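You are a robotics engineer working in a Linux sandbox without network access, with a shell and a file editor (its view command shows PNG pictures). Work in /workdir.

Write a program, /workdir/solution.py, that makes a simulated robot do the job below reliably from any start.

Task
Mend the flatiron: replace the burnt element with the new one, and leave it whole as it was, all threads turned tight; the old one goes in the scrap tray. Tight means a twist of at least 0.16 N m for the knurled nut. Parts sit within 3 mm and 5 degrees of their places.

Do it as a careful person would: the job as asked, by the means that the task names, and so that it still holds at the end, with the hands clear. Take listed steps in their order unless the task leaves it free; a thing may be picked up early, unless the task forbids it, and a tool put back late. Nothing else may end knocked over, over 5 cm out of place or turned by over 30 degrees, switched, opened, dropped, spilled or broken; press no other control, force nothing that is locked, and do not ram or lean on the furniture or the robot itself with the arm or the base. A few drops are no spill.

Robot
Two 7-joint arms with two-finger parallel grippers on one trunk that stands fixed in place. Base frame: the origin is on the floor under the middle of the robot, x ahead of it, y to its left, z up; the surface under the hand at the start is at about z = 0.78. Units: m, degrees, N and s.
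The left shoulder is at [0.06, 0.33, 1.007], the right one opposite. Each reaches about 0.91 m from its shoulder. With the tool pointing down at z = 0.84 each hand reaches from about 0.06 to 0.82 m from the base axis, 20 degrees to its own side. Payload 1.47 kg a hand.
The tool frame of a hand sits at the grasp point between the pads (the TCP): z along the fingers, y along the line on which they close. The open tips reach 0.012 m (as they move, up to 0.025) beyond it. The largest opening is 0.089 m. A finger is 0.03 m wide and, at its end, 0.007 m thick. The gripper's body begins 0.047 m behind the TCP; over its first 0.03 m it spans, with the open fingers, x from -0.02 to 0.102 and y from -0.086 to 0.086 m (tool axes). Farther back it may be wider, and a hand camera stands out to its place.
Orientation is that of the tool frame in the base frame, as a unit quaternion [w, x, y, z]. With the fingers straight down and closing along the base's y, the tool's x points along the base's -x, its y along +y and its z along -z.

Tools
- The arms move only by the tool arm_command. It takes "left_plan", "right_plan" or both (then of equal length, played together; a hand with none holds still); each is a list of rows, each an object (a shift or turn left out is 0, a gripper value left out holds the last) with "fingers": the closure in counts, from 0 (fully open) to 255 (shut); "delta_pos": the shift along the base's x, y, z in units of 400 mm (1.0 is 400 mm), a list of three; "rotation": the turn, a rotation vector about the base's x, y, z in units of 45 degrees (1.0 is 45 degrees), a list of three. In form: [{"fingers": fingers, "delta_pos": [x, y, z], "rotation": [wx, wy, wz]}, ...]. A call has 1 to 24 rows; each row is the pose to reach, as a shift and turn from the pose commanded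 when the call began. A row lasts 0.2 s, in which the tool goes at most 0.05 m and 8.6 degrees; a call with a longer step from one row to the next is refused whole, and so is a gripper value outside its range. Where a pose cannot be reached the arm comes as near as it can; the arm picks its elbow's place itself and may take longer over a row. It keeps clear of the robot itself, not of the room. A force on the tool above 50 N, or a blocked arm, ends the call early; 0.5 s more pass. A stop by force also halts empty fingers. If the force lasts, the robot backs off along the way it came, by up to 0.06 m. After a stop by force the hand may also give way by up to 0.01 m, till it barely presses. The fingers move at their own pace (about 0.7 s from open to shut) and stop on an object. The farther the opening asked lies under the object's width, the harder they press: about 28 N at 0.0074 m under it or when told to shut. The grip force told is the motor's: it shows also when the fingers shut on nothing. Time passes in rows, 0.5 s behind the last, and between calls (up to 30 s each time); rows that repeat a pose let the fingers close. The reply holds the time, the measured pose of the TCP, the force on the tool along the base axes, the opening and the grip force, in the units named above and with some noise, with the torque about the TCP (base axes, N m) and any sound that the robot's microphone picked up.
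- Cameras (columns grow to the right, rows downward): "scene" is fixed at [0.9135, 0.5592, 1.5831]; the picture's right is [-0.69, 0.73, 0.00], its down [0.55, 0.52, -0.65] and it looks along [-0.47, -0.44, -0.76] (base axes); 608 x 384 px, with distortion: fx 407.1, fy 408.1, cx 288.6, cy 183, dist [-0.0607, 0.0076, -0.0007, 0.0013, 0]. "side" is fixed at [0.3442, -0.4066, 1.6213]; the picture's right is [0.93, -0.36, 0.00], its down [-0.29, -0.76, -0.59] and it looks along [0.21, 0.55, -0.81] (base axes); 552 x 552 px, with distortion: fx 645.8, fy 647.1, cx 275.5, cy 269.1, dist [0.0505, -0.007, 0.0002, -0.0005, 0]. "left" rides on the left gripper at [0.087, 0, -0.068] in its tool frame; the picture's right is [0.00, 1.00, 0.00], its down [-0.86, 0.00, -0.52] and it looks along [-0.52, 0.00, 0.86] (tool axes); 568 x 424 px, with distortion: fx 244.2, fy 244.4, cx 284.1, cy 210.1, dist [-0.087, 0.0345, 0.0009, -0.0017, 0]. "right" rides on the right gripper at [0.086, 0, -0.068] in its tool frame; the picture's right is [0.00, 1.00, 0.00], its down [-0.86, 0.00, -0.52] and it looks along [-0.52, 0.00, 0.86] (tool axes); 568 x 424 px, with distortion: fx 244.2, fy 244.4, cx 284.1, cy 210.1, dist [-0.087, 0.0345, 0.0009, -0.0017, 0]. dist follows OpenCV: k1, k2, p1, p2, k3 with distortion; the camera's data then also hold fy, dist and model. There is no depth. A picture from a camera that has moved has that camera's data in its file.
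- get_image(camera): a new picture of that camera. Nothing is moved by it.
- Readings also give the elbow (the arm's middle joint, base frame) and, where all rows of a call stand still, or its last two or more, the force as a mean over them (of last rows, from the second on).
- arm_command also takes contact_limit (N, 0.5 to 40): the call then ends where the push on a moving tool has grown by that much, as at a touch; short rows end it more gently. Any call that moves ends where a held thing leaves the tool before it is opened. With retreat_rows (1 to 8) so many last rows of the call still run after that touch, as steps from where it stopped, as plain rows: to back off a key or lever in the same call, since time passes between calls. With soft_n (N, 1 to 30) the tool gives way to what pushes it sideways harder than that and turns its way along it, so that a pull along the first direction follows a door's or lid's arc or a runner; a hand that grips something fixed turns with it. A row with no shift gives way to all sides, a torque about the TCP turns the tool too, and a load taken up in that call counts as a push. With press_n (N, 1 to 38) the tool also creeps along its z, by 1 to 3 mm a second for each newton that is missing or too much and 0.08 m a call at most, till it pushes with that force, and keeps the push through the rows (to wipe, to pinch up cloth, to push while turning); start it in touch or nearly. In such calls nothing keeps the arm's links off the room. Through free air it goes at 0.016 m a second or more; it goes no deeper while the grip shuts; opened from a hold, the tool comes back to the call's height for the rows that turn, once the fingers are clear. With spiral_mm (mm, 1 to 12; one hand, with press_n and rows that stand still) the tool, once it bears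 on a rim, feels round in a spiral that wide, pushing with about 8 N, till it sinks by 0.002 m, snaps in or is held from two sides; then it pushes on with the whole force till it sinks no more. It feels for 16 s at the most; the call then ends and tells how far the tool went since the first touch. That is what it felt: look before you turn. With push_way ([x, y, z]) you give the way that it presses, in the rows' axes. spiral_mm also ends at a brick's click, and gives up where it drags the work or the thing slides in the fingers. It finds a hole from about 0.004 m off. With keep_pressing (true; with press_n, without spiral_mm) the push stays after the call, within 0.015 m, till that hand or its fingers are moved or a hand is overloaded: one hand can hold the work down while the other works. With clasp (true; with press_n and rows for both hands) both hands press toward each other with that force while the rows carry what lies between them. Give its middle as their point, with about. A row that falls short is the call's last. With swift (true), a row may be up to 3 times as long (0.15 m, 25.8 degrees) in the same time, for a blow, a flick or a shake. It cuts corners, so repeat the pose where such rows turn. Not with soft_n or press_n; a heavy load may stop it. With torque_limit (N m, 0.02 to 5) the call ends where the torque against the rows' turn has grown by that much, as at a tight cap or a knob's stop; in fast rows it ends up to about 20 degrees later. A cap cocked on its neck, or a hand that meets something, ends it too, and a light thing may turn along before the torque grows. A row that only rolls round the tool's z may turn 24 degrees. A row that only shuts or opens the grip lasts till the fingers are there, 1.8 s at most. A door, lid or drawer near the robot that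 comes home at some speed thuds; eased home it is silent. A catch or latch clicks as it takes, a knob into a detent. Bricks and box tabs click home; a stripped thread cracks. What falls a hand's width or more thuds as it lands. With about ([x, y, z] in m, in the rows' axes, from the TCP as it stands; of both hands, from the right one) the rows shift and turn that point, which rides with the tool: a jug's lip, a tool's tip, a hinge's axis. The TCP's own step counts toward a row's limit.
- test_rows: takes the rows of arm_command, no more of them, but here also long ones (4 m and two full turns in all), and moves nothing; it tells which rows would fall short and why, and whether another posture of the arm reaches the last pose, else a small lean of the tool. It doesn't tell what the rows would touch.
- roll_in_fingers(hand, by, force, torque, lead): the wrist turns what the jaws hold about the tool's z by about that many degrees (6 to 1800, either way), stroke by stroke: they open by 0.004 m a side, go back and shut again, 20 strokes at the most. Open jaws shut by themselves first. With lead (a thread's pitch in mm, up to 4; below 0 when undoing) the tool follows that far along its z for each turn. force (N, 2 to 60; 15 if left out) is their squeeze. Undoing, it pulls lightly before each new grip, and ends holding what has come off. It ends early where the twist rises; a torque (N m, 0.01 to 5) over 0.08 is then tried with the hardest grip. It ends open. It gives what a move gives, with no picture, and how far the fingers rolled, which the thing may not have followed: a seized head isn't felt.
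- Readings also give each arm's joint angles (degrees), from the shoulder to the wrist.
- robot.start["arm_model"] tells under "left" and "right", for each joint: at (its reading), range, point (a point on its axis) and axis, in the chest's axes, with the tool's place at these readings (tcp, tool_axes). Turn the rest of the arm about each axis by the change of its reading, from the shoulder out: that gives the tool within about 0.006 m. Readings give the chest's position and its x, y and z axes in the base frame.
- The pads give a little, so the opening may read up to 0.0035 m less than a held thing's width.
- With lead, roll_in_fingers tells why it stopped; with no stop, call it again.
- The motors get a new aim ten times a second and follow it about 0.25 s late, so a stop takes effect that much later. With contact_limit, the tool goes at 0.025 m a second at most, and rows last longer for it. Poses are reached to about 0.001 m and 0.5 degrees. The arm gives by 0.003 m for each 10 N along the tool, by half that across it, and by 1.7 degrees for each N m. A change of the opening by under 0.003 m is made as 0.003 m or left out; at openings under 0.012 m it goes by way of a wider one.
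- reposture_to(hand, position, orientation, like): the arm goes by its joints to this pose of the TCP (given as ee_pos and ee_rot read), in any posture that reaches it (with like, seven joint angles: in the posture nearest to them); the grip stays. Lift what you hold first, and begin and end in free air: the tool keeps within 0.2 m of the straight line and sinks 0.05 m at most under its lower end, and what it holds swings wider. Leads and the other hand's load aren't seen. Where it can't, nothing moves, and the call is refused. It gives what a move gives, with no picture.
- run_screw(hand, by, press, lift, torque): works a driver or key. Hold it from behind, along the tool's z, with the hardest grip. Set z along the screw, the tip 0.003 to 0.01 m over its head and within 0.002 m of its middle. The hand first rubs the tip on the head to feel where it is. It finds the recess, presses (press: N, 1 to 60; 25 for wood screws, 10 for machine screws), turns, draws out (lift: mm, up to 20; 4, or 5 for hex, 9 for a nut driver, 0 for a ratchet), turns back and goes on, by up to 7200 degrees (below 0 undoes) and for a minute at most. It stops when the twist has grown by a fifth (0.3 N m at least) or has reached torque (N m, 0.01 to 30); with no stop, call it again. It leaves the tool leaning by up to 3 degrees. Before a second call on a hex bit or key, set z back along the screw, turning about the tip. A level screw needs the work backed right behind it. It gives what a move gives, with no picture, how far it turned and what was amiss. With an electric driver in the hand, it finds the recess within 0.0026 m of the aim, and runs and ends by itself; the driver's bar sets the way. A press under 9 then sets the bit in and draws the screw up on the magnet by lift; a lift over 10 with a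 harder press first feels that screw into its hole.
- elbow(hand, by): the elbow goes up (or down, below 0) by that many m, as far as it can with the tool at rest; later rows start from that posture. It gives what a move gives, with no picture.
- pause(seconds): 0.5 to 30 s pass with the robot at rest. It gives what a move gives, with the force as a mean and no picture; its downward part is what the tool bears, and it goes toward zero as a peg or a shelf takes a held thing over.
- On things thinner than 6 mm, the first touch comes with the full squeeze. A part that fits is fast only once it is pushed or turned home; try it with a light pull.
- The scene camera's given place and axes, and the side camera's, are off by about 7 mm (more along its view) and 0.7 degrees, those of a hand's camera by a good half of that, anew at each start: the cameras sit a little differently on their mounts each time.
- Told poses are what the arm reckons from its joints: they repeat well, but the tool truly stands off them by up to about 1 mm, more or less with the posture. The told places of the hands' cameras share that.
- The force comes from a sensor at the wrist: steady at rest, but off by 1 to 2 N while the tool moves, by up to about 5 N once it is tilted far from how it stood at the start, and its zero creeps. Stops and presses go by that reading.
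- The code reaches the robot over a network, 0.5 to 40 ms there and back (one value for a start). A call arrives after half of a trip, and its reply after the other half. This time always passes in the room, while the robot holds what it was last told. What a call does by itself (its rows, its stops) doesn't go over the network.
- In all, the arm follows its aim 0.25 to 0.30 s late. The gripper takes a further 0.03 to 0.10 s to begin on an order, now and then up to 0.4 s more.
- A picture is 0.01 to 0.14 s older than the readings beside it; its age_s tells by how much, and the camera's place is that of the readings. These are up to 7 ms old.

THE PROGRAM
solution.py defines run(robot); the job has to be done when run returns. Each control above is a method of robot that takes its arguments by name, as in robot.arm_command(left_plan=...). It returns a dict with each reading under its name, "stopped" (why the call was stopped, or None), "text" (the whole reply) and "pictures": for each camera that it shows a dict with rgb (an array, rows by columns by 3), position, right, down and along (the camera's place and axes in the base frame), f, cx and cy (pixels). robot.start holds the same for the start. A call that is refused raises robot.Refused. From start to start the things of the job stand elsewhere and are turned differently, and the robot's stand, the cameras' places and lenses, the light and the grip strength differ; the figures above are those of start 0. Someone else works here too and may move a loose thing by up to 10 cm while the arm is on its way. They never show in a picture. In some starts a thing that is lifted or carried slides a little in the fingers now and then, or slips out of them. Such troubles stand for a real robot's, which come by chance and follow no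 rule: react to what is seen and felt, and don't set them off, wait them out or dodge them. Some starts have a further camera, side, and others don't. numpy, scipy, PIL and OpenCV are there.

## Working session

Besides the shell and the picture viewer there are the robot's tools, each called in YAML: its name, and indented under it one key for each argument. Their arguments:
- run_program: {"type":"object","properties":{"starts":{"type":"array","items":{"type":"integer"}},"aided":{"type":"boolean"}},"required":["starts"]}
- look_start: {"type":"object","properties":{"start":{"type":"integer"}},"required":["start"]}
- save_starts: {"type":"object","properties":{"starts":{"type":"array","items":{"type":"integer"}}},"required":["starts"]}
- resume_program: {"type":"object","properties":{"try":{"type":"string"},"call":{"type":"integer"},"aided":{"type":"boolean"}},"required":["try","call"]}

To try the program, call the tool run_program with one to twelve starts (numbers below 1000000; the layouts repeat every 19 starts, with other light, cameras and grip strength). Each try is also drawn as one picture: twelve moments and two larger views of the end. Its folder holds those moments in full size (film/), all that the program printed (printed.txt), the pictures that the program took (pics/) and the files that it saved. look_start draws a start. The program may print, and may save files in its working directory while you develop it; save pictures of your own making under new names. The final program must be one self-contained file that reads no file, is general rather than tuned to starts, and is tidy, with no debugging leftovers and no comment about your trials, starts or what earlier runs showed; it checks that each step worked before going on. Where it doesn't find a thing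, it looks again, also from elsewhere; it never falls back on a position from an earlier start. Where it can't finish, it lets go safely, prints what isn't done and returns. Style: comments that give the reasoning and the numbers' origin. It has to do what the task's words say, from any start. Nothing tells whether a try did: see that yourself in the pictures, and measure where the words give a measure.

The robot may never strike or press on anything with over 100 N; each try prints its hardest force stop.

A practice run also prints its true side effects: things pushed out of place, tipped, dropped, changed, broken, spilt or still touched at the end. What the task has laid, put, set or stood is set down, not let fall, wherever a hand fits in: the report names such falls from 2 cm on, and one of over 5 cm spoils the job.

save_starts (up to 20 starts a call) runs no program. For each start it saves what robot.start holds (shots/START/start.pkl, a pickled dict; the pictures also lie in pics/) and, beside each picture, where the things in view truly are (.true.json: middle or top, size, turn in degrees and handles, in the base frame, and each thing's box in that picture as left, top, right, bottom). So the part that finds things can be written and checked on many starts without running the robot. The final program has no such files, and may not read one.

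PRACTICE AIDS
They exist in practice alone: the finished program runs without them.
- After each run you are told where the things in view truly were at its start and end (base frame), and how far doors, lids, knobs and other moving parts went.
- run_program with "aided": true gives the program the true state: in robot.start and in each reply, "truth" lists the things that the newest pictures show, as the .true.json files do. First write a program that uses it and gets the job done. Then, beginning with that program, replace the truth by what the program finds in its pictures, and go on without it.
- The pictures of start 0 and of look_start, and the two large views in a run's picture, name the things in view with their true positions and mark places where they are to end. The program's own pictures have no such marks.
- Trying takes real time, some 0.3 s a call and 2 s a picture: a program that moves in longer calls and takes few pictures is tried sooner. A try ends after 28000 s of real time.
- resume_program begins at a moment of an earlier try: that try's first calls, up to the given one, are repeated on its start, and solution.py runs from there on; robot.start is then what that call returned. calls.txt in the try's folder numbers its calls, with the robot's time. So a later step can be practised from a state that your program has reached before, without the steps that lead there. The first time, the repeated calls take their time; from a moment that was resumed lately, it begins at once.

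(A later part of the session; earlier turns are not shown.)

```bash
cd /workdir && ls && cat build.sh && wc -l src/*.py && cat src/a_geom.py src/e_hand.py
```

```text
build.sh
dev
pics
runs
shots
solution.py
src
start0
v
#!/bin/bash
# ./build.sh [dev [extra.py]] -> solution.py
cd /workdir
python3 - "$@" <<'P'
import glob,sys
s='\n'.join(open(f).read() for f in sorted(glob.glob('src/[a-g]_*.py')))
if len(sys.argv)>1:
    for f in ['dev/log.py']+sys.argv[2:]: s+='\n'+open(f).read()
compile(s,'solution.py','exec'); open('solution.py','w').write(s); print(s.count('\n'),'lines')
P
   80 src/a_geom.py
  112 src/b_shape.py
   94 src/c_parts.py
  275 src/d_vision.py
  144 src/e_hand.py
  126 src/f_table.py
  510 src/g_job.py
 1341 total
"""Mend the flatiron: strip it down, swap the element and build it up again.

The left hand does the work and its camera does the measuring. Every part has a small
edge model, which is fitted to the pictures before each grip, and again in the hand
before the part goes over the studs. Lengths are in m and angles in degrees; a pose is
a 4 x 4 matrix.
"""
from contextlib import suppress
from functools import partial

import cv2
import numpy as np
from scipy.spatial import ConvexHull
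from scipy.spatial.transform import Rotation

MM = 0.001
X, Y, Z = np.eye(3)
STILL = np.zeros(3)


# ---------------------------------------------------------------- poses

def shift(*offset):
    T = np.eye(4)
    T[:3, 3] = np.ravel(offset)
    return T


def turn(rotvec):
    T = np.eye(4)
    T[:3, :3] = cv2.Rodrigues(np.radians(np.asarray(rotvec, float)))[0]
    return T


def flat(x, y, z, yaw):
    return shift(x, y, z) @ turn(yaw * Z)


def turn_of(T):
    return shift(-T[:3, 3]) @ T


def inv(T):
    return np.linalg.inv(T)


def carry(T, points):
    return np.asarray(points) @ T[:3, :3].T + T[:3, 3]


def norm(v):
    return np.linalg.norm(v, axis=-1)


def unit(v):
    return v / np.maximum(norm(v), 1e-12)[..., None]


def wrap(angle):
    return (angle + 180) % 360 - 180


def yaw_of(T):
    return np.degrees(np.arctan2(T[1, 0] - T[0, 1], T[0, 0] + T[1, 1]))


def tilt_of(T):
    return np.degrees(np.arccos(np.clip(T[2, 2], -1, 1)))


def step_between(A, B):
    """The shift and the turn (base axes, about A's origin) that take pose A to pose B."""
    spin = Rotation.from_matrix(B[:3, :3] @ A[:3, :3].T).as_rotvec(degrees=True)
    return B[:3, 3] - A[:3, 3], spin


def stepped(T, offset, spin=STILL):
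    """T shifted and turned along the base's axes, about its own origin."""
    return shift(T[:3, 3] + offset) @ turn(spin) @ shift(-T[:3, 3]) @ T


# ---------------------------------------------------------------- the arm
# A hand's frame is the tool frame turned over: z up the wrist, x toward the camera. At the
# identity the fingers point down, so a hand that holds a part upright shares its axes.

TURN_OVER = turn(180 * X)
TIPS = 25 * MM       # how far the nearly shut fingers reach below the TCP
SPARE = 12 * MM      # reach kept in hand, since a stretched arm follows badly
ROLL_END = 160       # the wrist rolls 175 degrees either way


class Trouble(Exception):
    """A step did not work out."""


class Slipped(Trouble):
    """The held part has left the fingers."""


class Blocked(Trouble):
    """The place for the held part is taken."""


class Hand:
    def __init__(self, robot, side):
        self.robot, self.side, self.lens = robot, side, Lens()
        first_joint = robot.start["arm_model"][side]["point"][0]
        self.shoulder = robot.start["chest position"] + np.array(first_joint) @ robot.start["chest axes"]
        self.note(robot.start)
        self.aim = self.pose  # the commanded pose, which rows are reckoned from
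        self.camera = inv(self.pose) @ told_pose(robot.start["pictures"][side])

    def note(self, reply):
        """Keep the readings of a reply; tells whether the call ran to its end."""
        w, x, y, z = reply[self.side + "_ee_rot"]
        tool = shift(reply[self.side + "_ee_pos"])
        tool[:3, :3] = Rotation.from_quat([x, y, z, w]).as_matrix()
        self.pose = tool @ TURN_OVER
        self.twist = reply[self.side + "_ft_torque"][2]
        self.opening = reply[self.side + "_opening"]
        self.stopped = reply.get("stopped")
        if self.stopped:
            self.aim = self.pose
            if "left the tool" in self.stopped:
                raise Slipped("it slipped out of the fingers")
        return not self.stopped

    def look(self):
        picture = self.robot.get_image(camera=self.side)["pictures"][self.side]
        # The camera's axes are told more finely than the tool's. Its place has an offset of its
        # own, of up to 1 mm, so the place is taken from the readings that the arm is steered by.
        pose = shift(self.pose[:3, 3]) @ turn_of(told_pose(picture) @ inv(self.camera))
        return View(picture, pose @ self.camera, self.lens, pose, self.opening)

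    def bearing(self, point):
        return np.degrees(np.arctan2(point[1] - self.shoulder[1], point[0] - self.shoulder[0]))

    def spare(self, poses):
        """How much farther the arm could stretch. From the arm model: the wrist lies 0.247 up the
        tool and 0.076 off its axis, and at most 0.649 from the shoulder."""
        up = poses[..., :3, 2]
        span = poses[..., :3, 3] + 0.247 * up - self.shoulder
        along = (span * up).sum(-1)
        return 0.649 - np.hypot(along, norm(span - along[..., None] * up) - 0.076)

    def roll_at(self, poses):
        """The wrist's roll at these poses, with the elbow straight up."""
        offset = poses[..., :2, 3] - self.shoulder[:2]
        yaw = np.arctan2(poses[..., 1, 0], poses[..., 0, 0])
        return wrap(np.degrees(yaw - np.arctan2(offset[..., 1], offset[..., 0])))

    def reaches(self, poses):
        return (self.spare(poses) >= SPARE) & (np.abs(self.roll_at(poses)) <= ROLL_END + 1)

    def nearest(self, pose, spare=SPARE):
        """The pose, drawn in toward the shoulder till it is in reach."""
        inward = unit((self.shoulder - pose[:3, 3]) * [1, 1, 0])
        for _ in range(150):
            if self.spare(pose) >= spare:
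                break
            pose = stepped(pose, 2 * MM * inward)
        return pose

    def play(self, rows, **limits):
        """Rows of (shift, turn, finger counts or None), in m and degrees."""
        plan = [{"delta_pos": list(np.divide(offset, 0.4)), "rotation": list(np.divide(spin, 45)),
                 **({} if fingers is None else {"fingers": fingers})} for offset, spin, fingers in rows]
        reply = self.robot.arm_command(**{self.side + "_plan": plan}, **limits)
        self.aim = stepped(self.aim, *rows[-1][:2])
        return self.note(reply)

    def slide(self, target, touch=None, step=0.04):
        """Go straight to a pose; with `touch` (N), slowly, and only till it pushes that hard."""
        limits = {"contact_limit": touch} if touch else {}
        while True:
            offset, spin = step_between(self.aim, target)
            count = int(max(norm(offset) / (min(step, 5 * MM) if touch else step), norm(spin) / 8)) + 1
            rows = [(offset * k / count, spin * k / count, None) for k in range(1, count + 1)]
            if count < 24:
                return self.play(rows + rows[-1:], **limits)
            if not self.play(rows[:24] if count > 26 else rows[:20], **limits):
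                return False

    def rise(self, height, **options):
        return self.slide(stepped(self.aim, height * Z), **options)

    def settle(self, target, points, touch=None):
        """Correct the arm's lag till these points of the hand's frame are within 0.35 mm sideways."""
        for attempt in range(4):
            if attempt:
                self.aim = self.pose
            if not self.slide(target, touch):
                return False
            if norm((carry(self.pose, points) - carry(target, points))[:, :2]).max() < 0.35 * MM:
                break
        return True

    def swing(self, target):
        """Go to a pose by the joints, elbow up. Between two such postures the tool never sags,
        and the elbow cannot wander as it does over many straight moves."""
        x, y, z, w = Rotation.from_matrix((target @ TURN_OVER)[:3, :3]).as_quat()
        out = norm((target[:3, 3] - self.shoulder)[:2]) - 0.55
        like = [-self.bearing(target[:3, 3]), 16 + 220 * out, 0, 97 - 300 * out, 0, 68 + 90 * out,
                np.clip(self.roll_at(target), -170, 170)]
        reply = self.robot.reposture_to(hand=self.side, position=list(target[:3, 3]),
                                        orientation=[w, x, y, z], like=like)
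        self.aim = target
        if not self.note(reply):
            raise Trouble("the arm was stopped on its way")

    @staticmethod
    def counts(opening):
        """The fingers' order for an opening; 0 is shut, which also presses hardest."""
        return float(np.clip(252.5 - 2820 * opening, 0, 255)) if opening else 255

    def fingers(self, opening):
        self.play([(STILL, STILL, self.counts(opening))] * 2)

    def roll(self, angle, opening, offset=STILL, pace=24, **limits):
        """Set the fingers, then turn about the upright while shifting by `offset`."""
        count = int(np.ceil(abs(angle) / pace))
        return self.play([(offset * k / count, angle * k / count * Z, self.counts(opening))
                          for k in range(count + 1)], **limits)
```

```bash
cd /workdir && sed -n 1,420p src/g_job.py
```

```text
# ---------------------------------------------------------------- the job

SOLE = TABLE + 4 * MM                # the iron stands on its mat
STUD_TIP = 118.5 * MM                # above the sole's underside, as the seats are
CARRY = SOLE + STUD_TIP + 20 * MM    # parts travel with their undersides this high
CLEAR = CARRY + TIPS + 3 * MM        # and the empty hand this high
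GAPE = 55 * MM                       # 8 mm a side round the widest grip, the hood's dial
NUT_SEAT = 104 * MM
THREAD = 6.1 * MM                    # a nut's way from tight to free, at 1 mm a turn
STROKE = 2 * ROLL_END
LEAD = STROKE / 360 * MM
TIGHT = 0.21                         # N m: 0.16 is asked, and the reading is good to 0.03

SURE, LIKELY = 0.55, 0.4             # scores of a fit: beyond doubt; enough if nothing fits better
UPRIGHT = (3, 3, 0.5, 0.5, 0.5, 3)   # doubts (see Thing) for what stands on a level top
ASKEW = (6, 6, 8, 8, 6, 4)           # and for what may lie across something
IN_HAND = (3, 0.5, 3, 0.7, 4, 1)     # the pads centre a part, but let it slide and nod


def leaned(pose, pitch=0, roll=0):
    """A hand's pose leaned about the finger tips, and raised so that their corners go no lower."""
    lift = 11 * MM * abs(np.sin(np.radians(pitch)))
    return pose @ shift(0, 0, lift - TIPS) @ turn(roll * X) @ turn(pitch * Y) @ shift(0, 0, TIPS)


class Part(Thing):
    """Something to grip. In mm: its seat on the base (x, z), the TCP's place on it (x, z), its
    width there, and how far above its underside the holes begin."""

    def __init__(self, shape, seat, grip, width, hole_height=0, lean=0, droop=0):
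        super().__init__(shape, np.eye(4), UPRIGHT)
        self.seat = shift(seat[0] * MM, 0, seat[1] * MM)
        self.grip = leaned(shift(grip[0] * MM, 0, grip[1] * MM), lean)
        self.width = width * MM
        self.holes = level([(x, 0) for x in ((0,) if shape is NUT else STUDS)], hole_height) * MM
        self.carry_height = CARRY + self.grip[2, 3] + droop * MM
        self.spot = None

    def hand_above(self, pose, holding=False):
        """Where the hand travels over the part at this pose, or with the part."""
        hand = turn(yaw_of(pose) * Z) @ self.grip
        hand[:3, 3] = *(pose @ self.grip)[:2, 3], self.carry_height if holding else CLEAR
        return hand

    def lies_at(self, pose, within):
        return norm(carry(self.pose, self.holes) - carry(pose, self.holes)).max() < within


class Job:
    def __init__(self, robot):
        self.robot, self.hand = robot, Hand(robot, "left")
        self.nuts = [Part(NUT, (x, NUT_SEAT / MM), (0, 27.5), 25.4) for x in STUDS]
        for nut in self.nuts:
            nut.doubt = (3, 3, 0.5, 0.5, 0.5, 0)
        self.handle = Part(HANDLE, (0, 34), (0, 74), 23.9)
        self.hood = Part(HOOD, (0, 8), (0, 54), 37.2, hole_height=24)
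        self.plate = Part(PLATE, (0, 10.5), (0, 34.5), 12.7)
        # An element is held by its terminal block, so its nose droops. The burnt one is taken
        # with the wrist leaning back, which lets the arm reach farther into the tray.
        self.burnt = Part(BURNT, (0, 8), (-79, 30), 34.1, lean=-18, droop=12)
        self.new = Part(NEW, (0, 8), (-79, 30), 34.1, droop=12)
        self.new.doubt = ASKEW
        self.iron = Part(BASE, (0, 0), (0, 108), 23.9)
        self.iron.doubt = (3, 3, 0.2, 0, 0, 2)
        self.mat, self.tray = (Thing(shape, np.eye(4), (5, 5, 0.2, 0, 0, 3)) for shape in (MAT, TRAY))
        self.stack, self.aside = [], [self.new]
        self.restack([self.burnt, self.plate, self.hood, self.handle, *self.nuts])
        self.held = self.hold = self.table = None  # the part in the hand, and its pose there

    def restack(self, stack):
        """Note what is on the base now, and make the iron's model to match."""
        self.aside = [part for part in dict.fromkeys(self.aside + self.stack) if part not in stack]
        self.stack = stack
        self.iron.shape = Shape("iron").add(BASE, np.eye(4))
        for part in stack[stack.index(self.hood) if self.hood in stack else 0:]:
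            self.iron.shape.add(part.shape, part.seat)

    def seat_of(self, part):
        return self.iron.pose @ part.seat

    def around(self, thing):
        """The things that may hide some of this one."""
        return [other for other in (self.iron, *self.aside) if other is not thing]

    # ---- looking

    def survey(self, turned=0):
        """Two views of the whole work area, from over the table's edge."""
        views = []
        for y in (0.42, 0.08):
            self.hand.swing(flat(0.45, y, 1.10, 180 + turned))
            views.append(self.hand.look())
        return views

    def circle(self, point, rolls):
        """Views of a place from several sides."""
        views = []
        for roll in rolls:
            self.travel(flat(*point[:2], 0.99, self.hand.bearing(point) + roll), spare=0.04)
            views.append(self.hand.look())
        return views

    def match(self, thing, guesses, views, least, doubt=None, reach=4 * MM):
        """Fit a thing from these guesses, and take the pose if it scores at least this much."""
        found = best_fit(thing.shape, guesses, doubt or thing.doubt, views, self.around(thing), reach)
        if found.score < least or found.seen < 20:
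            return False
        thing.pose = found.pose
        return True

    def scan(self, thing, views, area=WORK_AREA):
        """Find a thing anywhere in an area of the table."""
        if self.table:
            area = np.clip(area, [self.table.front - 0.02] * 2 + [-1] * 2, [self.table.front + DEPTH + 0.03] * 2 + [1] * 2)
        z, doubt, rivals = SOLE if thing is self.iron else TABLE, thing.doubt, []
        if thing in self.aside:
            z, doubt = TABLE + (15 if thing is self.new else 3) * MM, ASKEW[:5] + (4 * (thing.shape is not NUT),)
            rivals = [other.pose for other in self.around(thing)]  # several parts share one outline
        yaws = [yaw_of(thing.pose)] if thing.shape is NUT else range(0, 360, 6)
        guesses = [guess for guess in search(thing.shape, views, area, z, 5, yaws)
                   if all(norm((guess - rival)[:2, 3]) > 0.022 for rival in rivals)]
        return self.match(thing, [thing.pose, *guesses[:3]], views, LIKELY, doubt, 6 * MM)

    def calibrate(self):
        """Find the iron, and from it and its mat, seen from five sides, how the camera truly sits."""
        for turned in (0, 25, -20):
            self.hand.lens.error = np.eye(4)
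            views = self.survey(turned)
            rough = [best_fit(thing.shape, search(thing.shape, views, WORK_AREA, z), (8, 8, 3, 0, 0, 4), views, reach=8 * MM)
                     for thing, z in ((self.iron, SOLE), (self.mat, TABLE))]
            self.iron.pose, self.mat.pose = (flat(*thing.pose[:2, 3], z, yaw_of(thing.pose))
                                             for thing, z in zip(rough, (SOLE, TABLE)))
            close = self.circle(self.iron.pose[:3, 3], (-90, 25, 140))
            views += close
            mount = (3, 3, 5, 0.5, 0.5, 0.5)
            fit([self.mat], views, 10 * MM, [self.iron], mount)
            yaws = yaw_of(self.iron.pose) + np.r_[-12:13:3, 168:193:3]
            guesses = search(self.iron.shape, close, square(self.iron.pose, 0.03), SOLE, 2, yaws)
            self.iron.pose = best_fit(self.iron.shape, guesses, self.iron.doubt, close, reach=3 * MM).pose
            fit([self.iron, self.mat], views, 2 * MM, lens_doubt=mount)
            if self.iron.score > 0.45 and self.mat.score > 0.6:
                return views
        raise Trouble("the iron was not found")

    def hunt(self, thing):
        """Look for a thing that is not where it was: near there first, then everywhere."""
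        views = self.circle(thing.pose[:3, 3], (-100, 130))
        if thing in self.aside and self.fell_back(thing, views):
            return
        if self.scan(thing, views, square(thing.pose, 0.14)) or self.scan(thing, self.survey()):
            return
        raise Trouble(f"the {thing.shape.name} was not found")

    def fell_back(self, part, views):
        """Whether a part that was lost over the studs has dropped onto its seat."""
        if part.lies_at(stepped(self.seat_of(part), (part.pose - self.seat_of(part))[2, 3] * Z), 15 * MM):
            if self.match(part, [self.seat_of(part)], views, LIKELY) and part.lies_at(self.seat_of(part), 3 * MM):
                self.restack(self.stack + [part])
                return True
        return False

    def viewpoint(self, thing):
        """From above its grip; for what has none in reach, with the camera looking outward."""
        if isinstance(thing, Part) and self.hand.spare(thing.hand_above(thing.pose)) > -0.04:
            return thing.hand_above(thing.pose)
        return flat(*thing.pose[:2, 3], 0.99, self.hand.bearing(thing.pose[:3, 3]) + 140)

    def find(self, thing):
        """Go over a thing and take its pose afresh, since anything may have been moved."""
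        if thing in self.stack:
            thing = self.iron
        for _ in range(4):
            start = self.viewpoint(thing)
            self.travel(start)
            views = [self.hand.look()]
            if not (self.match(thing, [thing.pose], views, SURE) or self.scan(thing, views, square(thing.pose, 0.12))):
                self.hunt(thing)
                thing = self.iron if thing in self.stack else thing
            elif norm((self.viewpoint(thing) - start)[:3, 3]) < 12 * MM:
                for part in self.stack:
                    part.pose = self.seat_of(part)
                return
        raise Trouble(f"the {thing.shape.name} could not be made out")

    def measure_hold(self):
        """How the held part sits in the fingers."""
        part, view = self.held, self.hand.look()
        if abs(self.hand.opening - part.width) > 4 * MM:
            raise Slipped("the fingers are empty")
        part.pose = view.hand @ self.hold
        doubt = {NUT: (3, 0.5, 0.5, 0.3, 1, 0), HOOD: (2, 0.5, 3, 0.7, 4, 4)}.get(part.shape, IN_HAND)
        if not self.match(part, [part.pose], [view], 0.3, doubt):
            raise Trouble("it hangs too crookedly in the fingers")
        self.hold = inv(view.hand) @ part.pose
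        return view

    # ---- moving parts

    def travel(self, target, spare=SPARE):
        """Go to a pose at carrying height, or as near to it as the arm reaches."""
        hand = self.hand
        target = hand.nearest(target, spare)
        offset, spin = step_between(hand.aim, target)
        if norm(offset) < 0.06 and norm(spin) < 20:
            if norm(offset) > 0.3 * MM or norm(spin) > 0.3:
                hand.slide(target)
            return
        sides = [hand.roll_at(pose) + hand.bearing(pose[:3, 3]) > 0 for pose in (hand.pose, target)]
        if self.held in (self.new, self.burnt) and sides[0] != sides[1]:
            # The long nose swings out toward the clutter at the back, so turn near the table's edge.
            x, y, z = (hand.pose + target)[:3, 3] / 2
            hand.swing(flat(min(x, self.table.front + DEPTH - 0.19), y, z, 0) @ turn_of(self.held.grip))
        hand.swing(target)

    def grasp(self, part, pose):
        """Come down on a part and shut the fingers; slowly, once there is anything to meet."""
        hand = self.hand
        if part not in self.stack:
            hand.slide(hand.nearest(pose @ shift(0, 0, 0.03)))
        if not hand.slide(pose, touch=4) and norm((hand.pose - pose)[:3, 3]) > 2.5 * MM:
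            raise Trouble("the fingers met something on the way down")
        hand.fingers(0)
        if abs(hand.opening - part.width) > 3 * MM:
            raise Trouble("the fingers did not shut on it")

    def release(self):
        """Open the fingers and rise straight to where the hand clears the studs."""
        if self.held:
            self.held.pose, self.held = self.hand.pose @ self.hold, None
        if abs(self.hand.opening - GAPE) > 3 * MM:
            self.hand.fingers(GAPE)
        self.lift(CLEAR)

    def lift(self, height):
        """Rise to a height; slowly near the studs, where a part may jam and lift the iron."""
        hand = self.hand
        way = height - hand.aim[2, 3]
        if way < 2 * MM:
            return
        at_studs = norm((hand.pose - self.iron.pose)[:2, 3]) < 0.1
        if not hand.rise(way if at_studs else min(way, 0.03), touch=10 if self.held else None):
            raise Trouble("it caught on something on the way up")
        if height - hand.aim[2, 3] > 2 * MM:
            hand.slide(hand.nearest(stepped(hand.aim, (height - hand.aim[2, 3]) * Z)))

    def pick(self, part):
        if part in self.nuts and part in self.stack:
            self.unscrew(part)
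            part.pose = flat(*part.pose[:3, 3], yaw_of(self.hand.pose))
        else:
            self.travel(part.hand_above(part.pose))
            self.grasp(part, part.pose @ part.grip)
        if part is self.new:
            part.spot = part.pose  # where it can be laid back for a fresh grip
        self.held, self.hold = part, inv(part.grip)
        self.restack([other for other in self.stack if other is not part])
        self.lift(part.carry_height)

    def lay(self, part, pose):
        """Set the held part down at a pose, and let go only once it rests."""
        hand = self.hand
        self.travel(part.hand_above(pose, True))
        self.measure_hold()
        target = pose @ inv(self.hold)
        hand.slide(hand.nearest(stepped(target, 0.03 * Z), 0))
        if hand.slide(stepped(target, 5 * MM * Z), touch=4):
            hand.slide(stepped(target, -8 * MM * Z), touch=3, step=2 * MM)
        if (hand.pose - target)[2, 3] > 6 * MM:
            raise Blocked("something is in the way")
        self.release()

    def park(self, part):
        self.lay(part, part.spot)

    def parked(self, part):
        return part in self.aside and part.lies_at(part.spot, 12 * MM)

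    def scrap_pose(self):
        """The burnt element in the tray, heel toward the arm, tipped sideways if the reach needs it."""
        for tip in sorted(range(-24, 25, 3), key=abs):
            for end in (0, 180):
                pose = self.tray.pose @ flat(0, 0, 4 * MM + 47 * MM * abs(np.sin(np.radians(tip))), end) @ turn(tip * X)
                nose_out = pose[:2, 0] @ (pose[:2, 3] - self.hand.shoulder[:2]) > 0
                if nose_out and self.hand.spare(stepped(pose, 0.03 * Z) @ self.burnt.grip) > SPARE:
                    return pose
        raise Trouble("the scrap tray is out of reach")

    def scrap(self, part):
        part.spot = self.scrap_pose()
        self.park(part)
        part.pose = flat(*part.pose[:2, 3], TABLE + 4 * MM, yaw_of(part.pose))  # it has settled flat

    def scrapped(self, part):
        x, y, z = carry(inv(self.tray.pose) @ part.pose, [8 * MM, 0, 0])
        return part in self.aside and abs(x) < 0.035 and abs(y) < 0.03 and z < 0.014

    def mount(self, part):
        """Thread the held part onto the studs and lower it to its seat.

        The holes leave 1.3 mm of play. A miss shows as a push, or as the part nodding in the
        fingers; then it is measured anew and tried a little to one side."""
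        hand = self.hand
        self.travel(part.hand_above(self.seat_of(part), True))
        view = self.measure_hold()
        if part.shape in (NUT, HANDLE) and not self.match(self.iron, [self.iron.pose], [view], 0.3):
            raise Trouble("the iron is not where it was")
        entry = STUD_TIP - part.holes[0, 2] - part.seat[2, 3]

        def at(height, aim):
            return self.seat_of(part) @ shift(*aim, height) @ inv(self.hold)

        ring = [(1, 0), (-1, 0), (0, 1), (0, -1), (1, 1), (-1, -1), (1, -1), (-1, 1)]
        for aim in np.array([(0, 0), *ring]) * 1.3 * MM:
            holes = carry(self.hold, part.holes)
            hand.settle(at(entry + 4 * MM, aim), holes, touch=3)
            if hand.slide(at(entry - 5 * MM, aim), touch=3, step=2 * MM):
                self.measure_hold()
                if (carry(self.hold, part.holes) - holes)[:, 2].max() < 2.5 * MM:
                    break
            hand.rise(10 * MM)
            self.measure_hold()
        else:
            raise Trouble("its holes did not find the studs")
        if entry < 10 * MM or hand.slide(at(5 * MM, aim), touch=5):
            hand.slide(at(-4 * MM, aim), touch=4, step=2 * MM)
        if abs((hand.pose - at(0, aim))[2, 3]) > 3 * MM:
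            raise Trouble("it did not come to rest on its seat")
        self.release()
        part.pose = self.seat_of(part)
        self.restack(self.stack + [part])

    def mounted(self, part):
        return part in self.stack

    def draw_in(self, part, needed):
        """Shift a part toward the shoulder, if the hand poses `needed` for it are out of reach."""
        hand = self.hand
        way = max(((hand.nearest(pose, SPARE + 3 * MM) - pose)[:3, 3] for pose in needed), key=norm)
        if min(hand.spare(pose) for pose in needed) >= SPARE:
            return False
        leans = sorted(np.ndindex(13, 7), key=lambda k: abs(k[0] - 6) + 3 * abs(k[1] - 3))
        grips = [leaned(part.pose @ part.grip, 5 * (i - 6), 5 * (j - 3)) for i, j in leans]
        grip = next((pose for pose in grips if hand.spare(pose @ shift(0, 0, 0.03)) >= SPARE), None)
        if grip is None:
            raise Trouble(f"the {part.shape.name} is out of reach")
        self.travel(stepped(grip, (CLEAR - grip[2, 3]) * Z))
        self.grasp(part, grip)
        hand.rise(8 * MM, step=2 * MM)
        hand.slide(stepped(hand.aim, way), step=5 * MM)
        hand.slide(stepped(grip, way - 2 * MM * Z), step=2 * MM)
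        part.pose = stepped(part.pose, way)
        self.release()
        return True

    def bring_iron_near(self):
        for _ in range(3):
            self.find(self.iron)
            if not self.draw_in(self.iron, [part.hand_above(part.pose, True) for part in self.stack]):
                return
        raise Trouble("the iron is out of reach")

    def transfer(self, part, put, arrived, goal=None):
        """Find, take and put a part till a fresh look shows that it has arrived."""
        for _ in range(6):
            try:
                self.free_hand()
                if goal:
                    self.find(goal)
                self.find(part)
                if not arrived(part):
                    if part in self.aside and self.draw_in(part, [stepped(part.pose @ part.grip, 0.03 * Z)]):
                        continue
                    self.pick(part)
                    put(part)
                    self.find(part)
                if arrived(part):
                    return
            except Trouble as trouble:
                print(f"{part.shape.name}: {trouble}")
                if isinstance(trouble, Slipped):
                    self.release()
        raise Trouble(f"the {part.shape.name} could not be put in its place")

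    def free_hand(self):
        """Start afresh after a failed step: whatever is still held goes back to its spot."""
        if self.held:
            self.lift(self.held.carry_height)
            self.park(self.held)
        self.release()

    # ---- the nuts

    def take_nut(self, nut, roll):
        """Grip a nut on its stud, with the wrist at this roll."""
        place = self.seat_of(nut)[:3, 3]
        nut.pose = flat(*place, self.hand.bearing(place) + roll)
        self.travel(nut.hand_above(nut.pose))
        self.grasp(nut, nut.pose @ nut.grip)

    def unscrew(self, nut):
        """Turn it off stroke by stroke, following the thread, till a light pull lifts it."""
        hand = self.hand
        self.take_nut(nut, -ROLL_END)
        for _ in range(12):
            hand.roll(STROKE, 0, LEAD * Z)
            nut.seat[2, 3] = min(nut.seat[2, 3] + LEAD, NUT_SEAT + THREAD)
            if nut.seat[2, 3] >= NUT_SEAT + THREAD:
                start = hand.aim
                if hand.rise(10 * MM, touch=6, step=2 * MM):
                    return
                hand.slide(start)
            hand.roll(-STROKE, nut.width + 7 * MM)
        raise Trouble("it does not come off")

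    def screw_on(self, nut):
        """Run a nut down till the twist rises, then turn it tight. Tells whether it is home."""
        hand = self.hand
        self.take_nut(nut, ROLL_END)
        for _ in range(12):
```

```bash
cd /workdir && sed -n 420,520p src/g_job.py; cat src/b_shape.py src/c_parts.py
```

```text
        for _ in range(12):
            sink = min(LEAD, nut.seat[2, 3] - NUT_SEAT)
            free = hand.roll(-STROKE, 0, -sink * Z, torque_limit=0.1)
            nut.seat[2, 3] -= sink
            if not free:
                return nut.seat[2, 3] < NUT_SEAT + 1.5 * MM and self.tighten(nut)
            hand.roll(STROKE, nut.width + 7 * MM)
        return False

    def tighten(self, nut):
        """Turn in small steps, reading the twist at rest. The pads ride over the knurls at about
        the twist that is wanted, so each fresh grip gets its chance."""
        hand = self.hand
        nut.seat[2, 3] = NUT_SEAT
        for _ in range(4):
            hand.roll(max(-90 - hand.roll_at(hand.pose), 10), nut.width + 7 * MM)
            zero = hand.twist
            for _ in range(12):
                hand.roll(-4, 0, pace=2)
                if hand.twist - zero >= TIGHT:
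                    return True
        return False

    def fasten(self, nut):
        for _ in range(3):
            self.transfer(nut, self.mount, self.mounted, self.iron)
            try:
                if self.screw_on(nut):
                    self.release()
                    return
            except Trouble as trouble:
                print(f"nut: {trouble}")
            self.transfer(nut, self.park, self.parked)
        raise Trouble("a nut could not be turned tight")

    # ---- the steps

    def prepare(self):
        """Clear the right hand away, find everything, and choose a spot for each part."""
        idle = Hand(self.robot, "right")
        idle.slide(stepped(idle.pose, np.array([0.30, -0.42, 1.12]) - idle.pose[:3, 3]))
        self.hand.fingers(0)
        views = self.calibrate()
        for thing in (self.tray, self.new):
            if not (self.scan(thing, views[:2]) or self.scan(thing, self.survey(25))):
                raise Trouble(f"the {thing.shape.name} was not found")
        views += self.circle(self.new.pose[:3, 3], (140, -70))
        self.match(self.new, [self.new.pose], views[-2:], SURE, reach=6 * MM)
        self.table = Table(views, self.mat, self.new)
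        self.release()
        self.bring_iron_near()
        parts = [self.hood, self.plate, self.handle, *self.nuts]
        needed = [self.seat_of(self.burnt) @ self.burnt.grip, self.new.pose @ self.new.grip,
                  self.scrap_pose() @ self.burnt.grip]
        spots = self.table.plan(parts, self.hand, [self.mat, self.iron, self.tray, self.new], self.iron.pose, needed)
        for part, spot in zip(parts, spots):
            part.spot = spot

    def steps(self):
        covers = [self.handle, self.hood, self.plate]
        return [("finding the things", self.prepare),
                *[(f"taking off the {part.shape.name}", partial(self.transfer, part, self.park, self.parked))
                  for part in self.nuts + covers],
                ("scrapping the burnt element", partial(self.transfer, self.burnt, self.scrap, self.scrapped, self.tray)),
                *[(f"fitting the {part.shape.name}", partial(self.transfer, part, self.mount, self.mounted, self.iron))
                  for part in [self.new] + covers[::-1]],
                *[("screwing a nut on", partial(self.fasten, nut)) for nut in self.nuts]]

    def withdraw(self):
        """Set down what is held, or at the worst lower it where it is, and take the hand away."""
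        try:
            self.free_hand()
        except Trouble:
            with suppress(Trouble):
                self.hand.rise(-0.2, touch=4)
            self.release()
        self.hand.swing(flat(0.40, 0.36, 1.10, 0))


def run(robot):
    job = Job(robot)
    steps = job.steps()
    try:
        while steps:
            steps[0][1]()
            steps.pop(0)
        print("The flatiron is mended, and the burnt element is in the scrap tray.")
    except (Trouble, robot.Refused) as trouble:
        print(f"Stopped: {trouble}. Not done: {', '.join(name for name, _ in steps)}.")
    with suppress(Trouble, robot.Refused):
        job.withdraw()

# ---------------------------------------------------------------- edge models

EDGE, DARK, BRIGHT, LINE = range(4)  # any step; darker or brighter inside; a thin dark line


def box(x0, x1, y0, y1):
    return np.array([[x0, y0], [x1, y0], [x1, y1], [x0, y1]], float)


def disc(x, y, radius, corners=24):
    a = np.linspace(0, 2 * np.pi, corners, endpoint=False)
    return np.c_[x + radius * np.cos(a), y + radius * np.sin(a)]


def level(outline, z):
    return np.c_[outline, np.full(len(outline), z)]


def prism(outline, z0, z1, top=None):
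    return np.r_[level(outline, z0), level(outline if top is None else top, z1)]


def planes_of(points):
    return np.unique(ConvexHull(points).equations.round(7), axis=0)


def hidden_by(solids, points, eye):
    """Which points have one of these convex solids (lists of planes) between them and the eye."""
    rays = eye - points
    starts = points + 0.4 * MM * unit(rays)
    hidden = np.zeros(len(points), bool)
    for planes in solids:
        outside = starts @ planes[:, :3].T + planes[:, 3]
        slope = rays @ planes[:, :3].T
        t = -outside / np.where(np.abs(slope) < 1e-12, 1e-12, slope)
        enters = np.where(slope < 0, t, 0).max(axis=1, initial=0)
        leaves = np.where(slope >= 0, t, 1).min(axis=1, initial=1)
        hidden |= enters < leaves
    return hidden


class Shape:
    """Convex solids and surface marks, given in mm, kept as points along their edges."""

    def __init__(self, name, spacing=4.0):
        self.name, self.spacing = name, spacing
        self.solids, self.hulls = [], []
        self.samples = np.zeros((0, 18))
        self.patches = []

    @property
    def corners(self):
        return np.concatenate(self.hulls)

    def _edge(self, a, b, faces, outward, crease, kind, weight):
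        length = norm(b - a)
        count = max(1, round(length / self.spacing))
        at = a + np.outer((np.arange(count) + 0.5) / count, b - a)
        rest = np.r_[(b - a) / length, faces[0], faces[1], outward, crease, kind,
                     weight * length / count / self.spacing]
        self.samples = np.r_[self.samples, np.c_[at * MM, np.tile(rest, (count, 1))]]

    def solid(self, points, kind=EDGE, weight=1.0, creases=0.0):
        """Its outline shows as `kind`; edges between two faces in view count by `creases`."""
        hull = ConvexHull(points)
        normals = hull.equations[:, :3]
        for i, neighbours in enumerate(hull.neighbors):
            for j in neighbours[neighbours > i]:
                bend = normals[i] @ normals[j]
                if weight and bend < 0.9999:
                    a, b = points[np.intersect1d(hull.simplices[i], hull.simplices[j])]
                    self._edge(a, b, normals[[i, j]], unit(normals[i] + normals[j]),
                               creases * (bend < 0.75), kind, weight)
        self.solids.append(planes_of(points * MM))
        self.hulls.append(points[hull.vertices] * MM)
        return self

    def mark(self, path, z, kind=EDGE, weight=1.0, closed=True):
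        """A figure on a face that looks up; closed ones run anticlockwise."""
        points = level(path, z)
        for a, b in list(zip(points, np.roll(points, -1, axis=0)))[:None if closed else -1]:
            self._edge(a, b, (Z, Z), np.cross(unit(b - a), Z), -1, kind, weight)
        return self

    def colour(self, tint, points, z):
        self.patches += [(tint, p * MM) for p in level(np.array(points, float), z)]
        return self

    def add(self, other, T):
        """Take in another shape, at the pose T."""
        s = other.samples.copy()
        s[:, :15] = (s[:, :15].reshape(-1, 3) @ T[:3, :3].T).reshape(-1, 15)
        s[:, :3] += T[:3, 3]
        self.samples = np.r_[self.samples, s]
        self.solids += [planes @ inv(T) for planes in other.solids]
        self.hulls += [carry(T, points) for points in other.hulls]
        self.patches += [(tint, carry(T, p)) for tint, p in other.patches]
        return self

    def facing(self, eye):
        """Points, tangents, outward directions, kinds and weights of the edges seen from eye."""
        s = self.samples
        to_eye = unit(eye - s[:, :3])
        first, second = ((s[:, k:k + 3] * to_eye).sum(axis=1) > 0 for k in (6, 9))
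        inner = first & second
        weight = s[:, 17] * np.where(inner, np.abs(s[:, 15]), first | second)
        kind = np.where(inner & (s[:, 15] > 0), EDGE, s[:, 16]).astype(int)
        keep = weight > 0
        keep[keep] = ~hidden_by(self.solids, s[keep, :3], eye)
        return s[keep, :3], s[keep, 3:6], s[keep, 12:15], kind[keep], weight[keep]


# ---------------------------------------------------------------- the parts
# Sizes in mm, as they measure in the hand camera. A part's origin lies midway between its
# two holes, on its underside, with x toward the nose. Colours are shares of the table's white.

STUDS = (-50, 50)


def flank(heel, nose, half_width):
    """One side of the outline that sole, element, plate and hood share, heel to nose."""
    length = np.array([0, 0.03, 0.12, 0.24, 0.36, 0.48, 0.60, 0.72, 0.86, 1])
    width = np.array([0.802, 0.914, 0.983, 1, 0.978, 0.926, 0.818, 0.653, 0.39, 0.034])
    return np.c_[heel + (nose - heel) * length, half_width * width]


def mirrored(side):
    return np.r_[side * [1, -1], side[::-1]]


def make_base():
    shape = Shape("base").solid(prism(mirrored(flank(-89.5, 110, 54)), 0, 8), creases=1)
    for x in STUDS:
        shape.solid(prism(disc(x, 0, 2.5, 12), 8, 118.5), weight=0.4)
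    return shape.colour((0.8, 0.8, 0.8), [(-85, 25), (-85, -25), (-40, 50), (-40, -50), (103, 0)], 8)


def make_element(name, colour, burnt):
    side = flank(-83, 98.5, 47)
    shape = Shape(name).solid(prism(mirrored(side), 0, 2.5))
    shape.solid(prism(box(-80.7, -66.2, -17, 17), 2.5, 16), creases=1)
    for x in STUDS:
        shape.mark(disc(x, 0, 3, 12), 2.5, DARK, 3)
    for y in (-1, 1):
        shape.mark(disc(-73.8, 9 * y, 3, 8), 16.5, weight=1.5)
        for x in -59.1 + 5.53 * np.arange(25):  # the turns of the wire, a little aslant
            end = np.interp(x, *side.T) - 5.5
            slant = 0.03 * (end - 9)
            if not (burnt and y < 0 and -12 < x < 22):  # where the scorch covers them
                shape.mark([[x + slant, 9 * y], [x - slant, end * y]], 2.5, LINE, 0.25, closed=False)
    return shape.colour(colour, [(-72, 30), (-72, -30), (-25, 0), (0, 0), (25, 0), (80, 0)], 2.5)


def make_plate():
    side = np.r_[[[-61.2, 44.8]], flank(-82.7, 97, 45.6)[3:]]
    shape = Shape("pressure plate").solid(prism(mirrored(side), 0, 5.7), DARK)
    shape.solid(prism(box(-35, 35, -6, 6), 5.7, 20), weight=0.3, creases=1)
    spots = [(x, y) for x in (-50, -15, 20) for y in (-30, 30)] + [(70, 0)]
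    return shape.colour((0.35, 0.34, 0.34), spots, 5.7)


def make_hood():
    foot, top = mirrored(flank(-89.5, 109.5, 53)), mirrored(flank(-86, 107, 50.5))
    shape = Shape("hood").solid(prism(foot, 0, 26, top), weight=0.5, creases=2)
    shape.solid(prism(disc(0.4, 0, 18.9), 26, 40), DARK)
    for x in STUDS:
        shape.mark(disc(x, 0, 3.5, 12), 26, weight=2)
    return shape.colour((0.33, 0.33, 0.34), disc(0, 0, 15, 6), 40)


def make_handle():
    shape = Shape("handle", 3)
    for x in STUDS:
        shape.solid(prism(disc(x, 0, 12.7), 0, 70), creases=0.5).mark(disc(x, 0, 3.5, 12), 70, DARK, 2)
    shape.solid(np.r_[prism(box(-45, 45, -11.3, 11.3), 52.5, 66.3), prism(box(-45, 45, -8.6, 8.6), 50, 69)])
    shape.solid(prism(box(-80.3, -55, -11.6, 11.6), 15, 37.6))
    for y in (-6, 6):
        shape.solid(prism(disc(y, 26.4, 2, 8), -89.7, -78)[:, [2, 0, 1]])
    red = (0.52, 0.24, 0.24)
    return shape.colour(red, [(-25, 0), (0, 0), (25, 0)], 69).colour(red, [(-73, 0)], 37.6)


def make_nut():
    shape = Shape("nut", 2).solid(prism(disc(0, 0, 13.1), 0, 12), creases=1)
    shape.mark(disc(0, 0, 3.8, 12), 12, weight=1.5)
    return shape.colour((0.62, 0.52, 0.24), disc(0, 0, 8.5, 6), 12)


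def make_tray():
    shape = Shape("scrap tray", 8).solid(prism(box(-117.5, 117.5, -67.5, 67.5), 0, 22))
    spots = [(x, y) for x in (-95, -50, 0, 50, 95) for y in (-45, 45)]
    return shape.colour((0.85, 0.27, 0.26), spots, 4)


def make_mat():
    shape = Shape("mat", 8).solid(prism(box(-124.7, 124.7, -74.7, 74.7), 0, 4), DARK)
    spots = [(x, y) for x in (-115, -40, 40, 115) for y in (-66, 66)]
    return shape.colour((0.5, 0.52, 0.55), spots, 4)


BASE, PLATE, HOOD, HANDLE, NUT = make_base(), make_plate(), make_hood(), make_handle(), make_nut()
NEW = make_element("new element", (0.85, 0.84, 0.75), burnt=False)
BURNT = make_element("burnt element", (0.52, 0.39, 0.29), burnt=True)
TRAY, MAT = make_tray(), make_mat()
```

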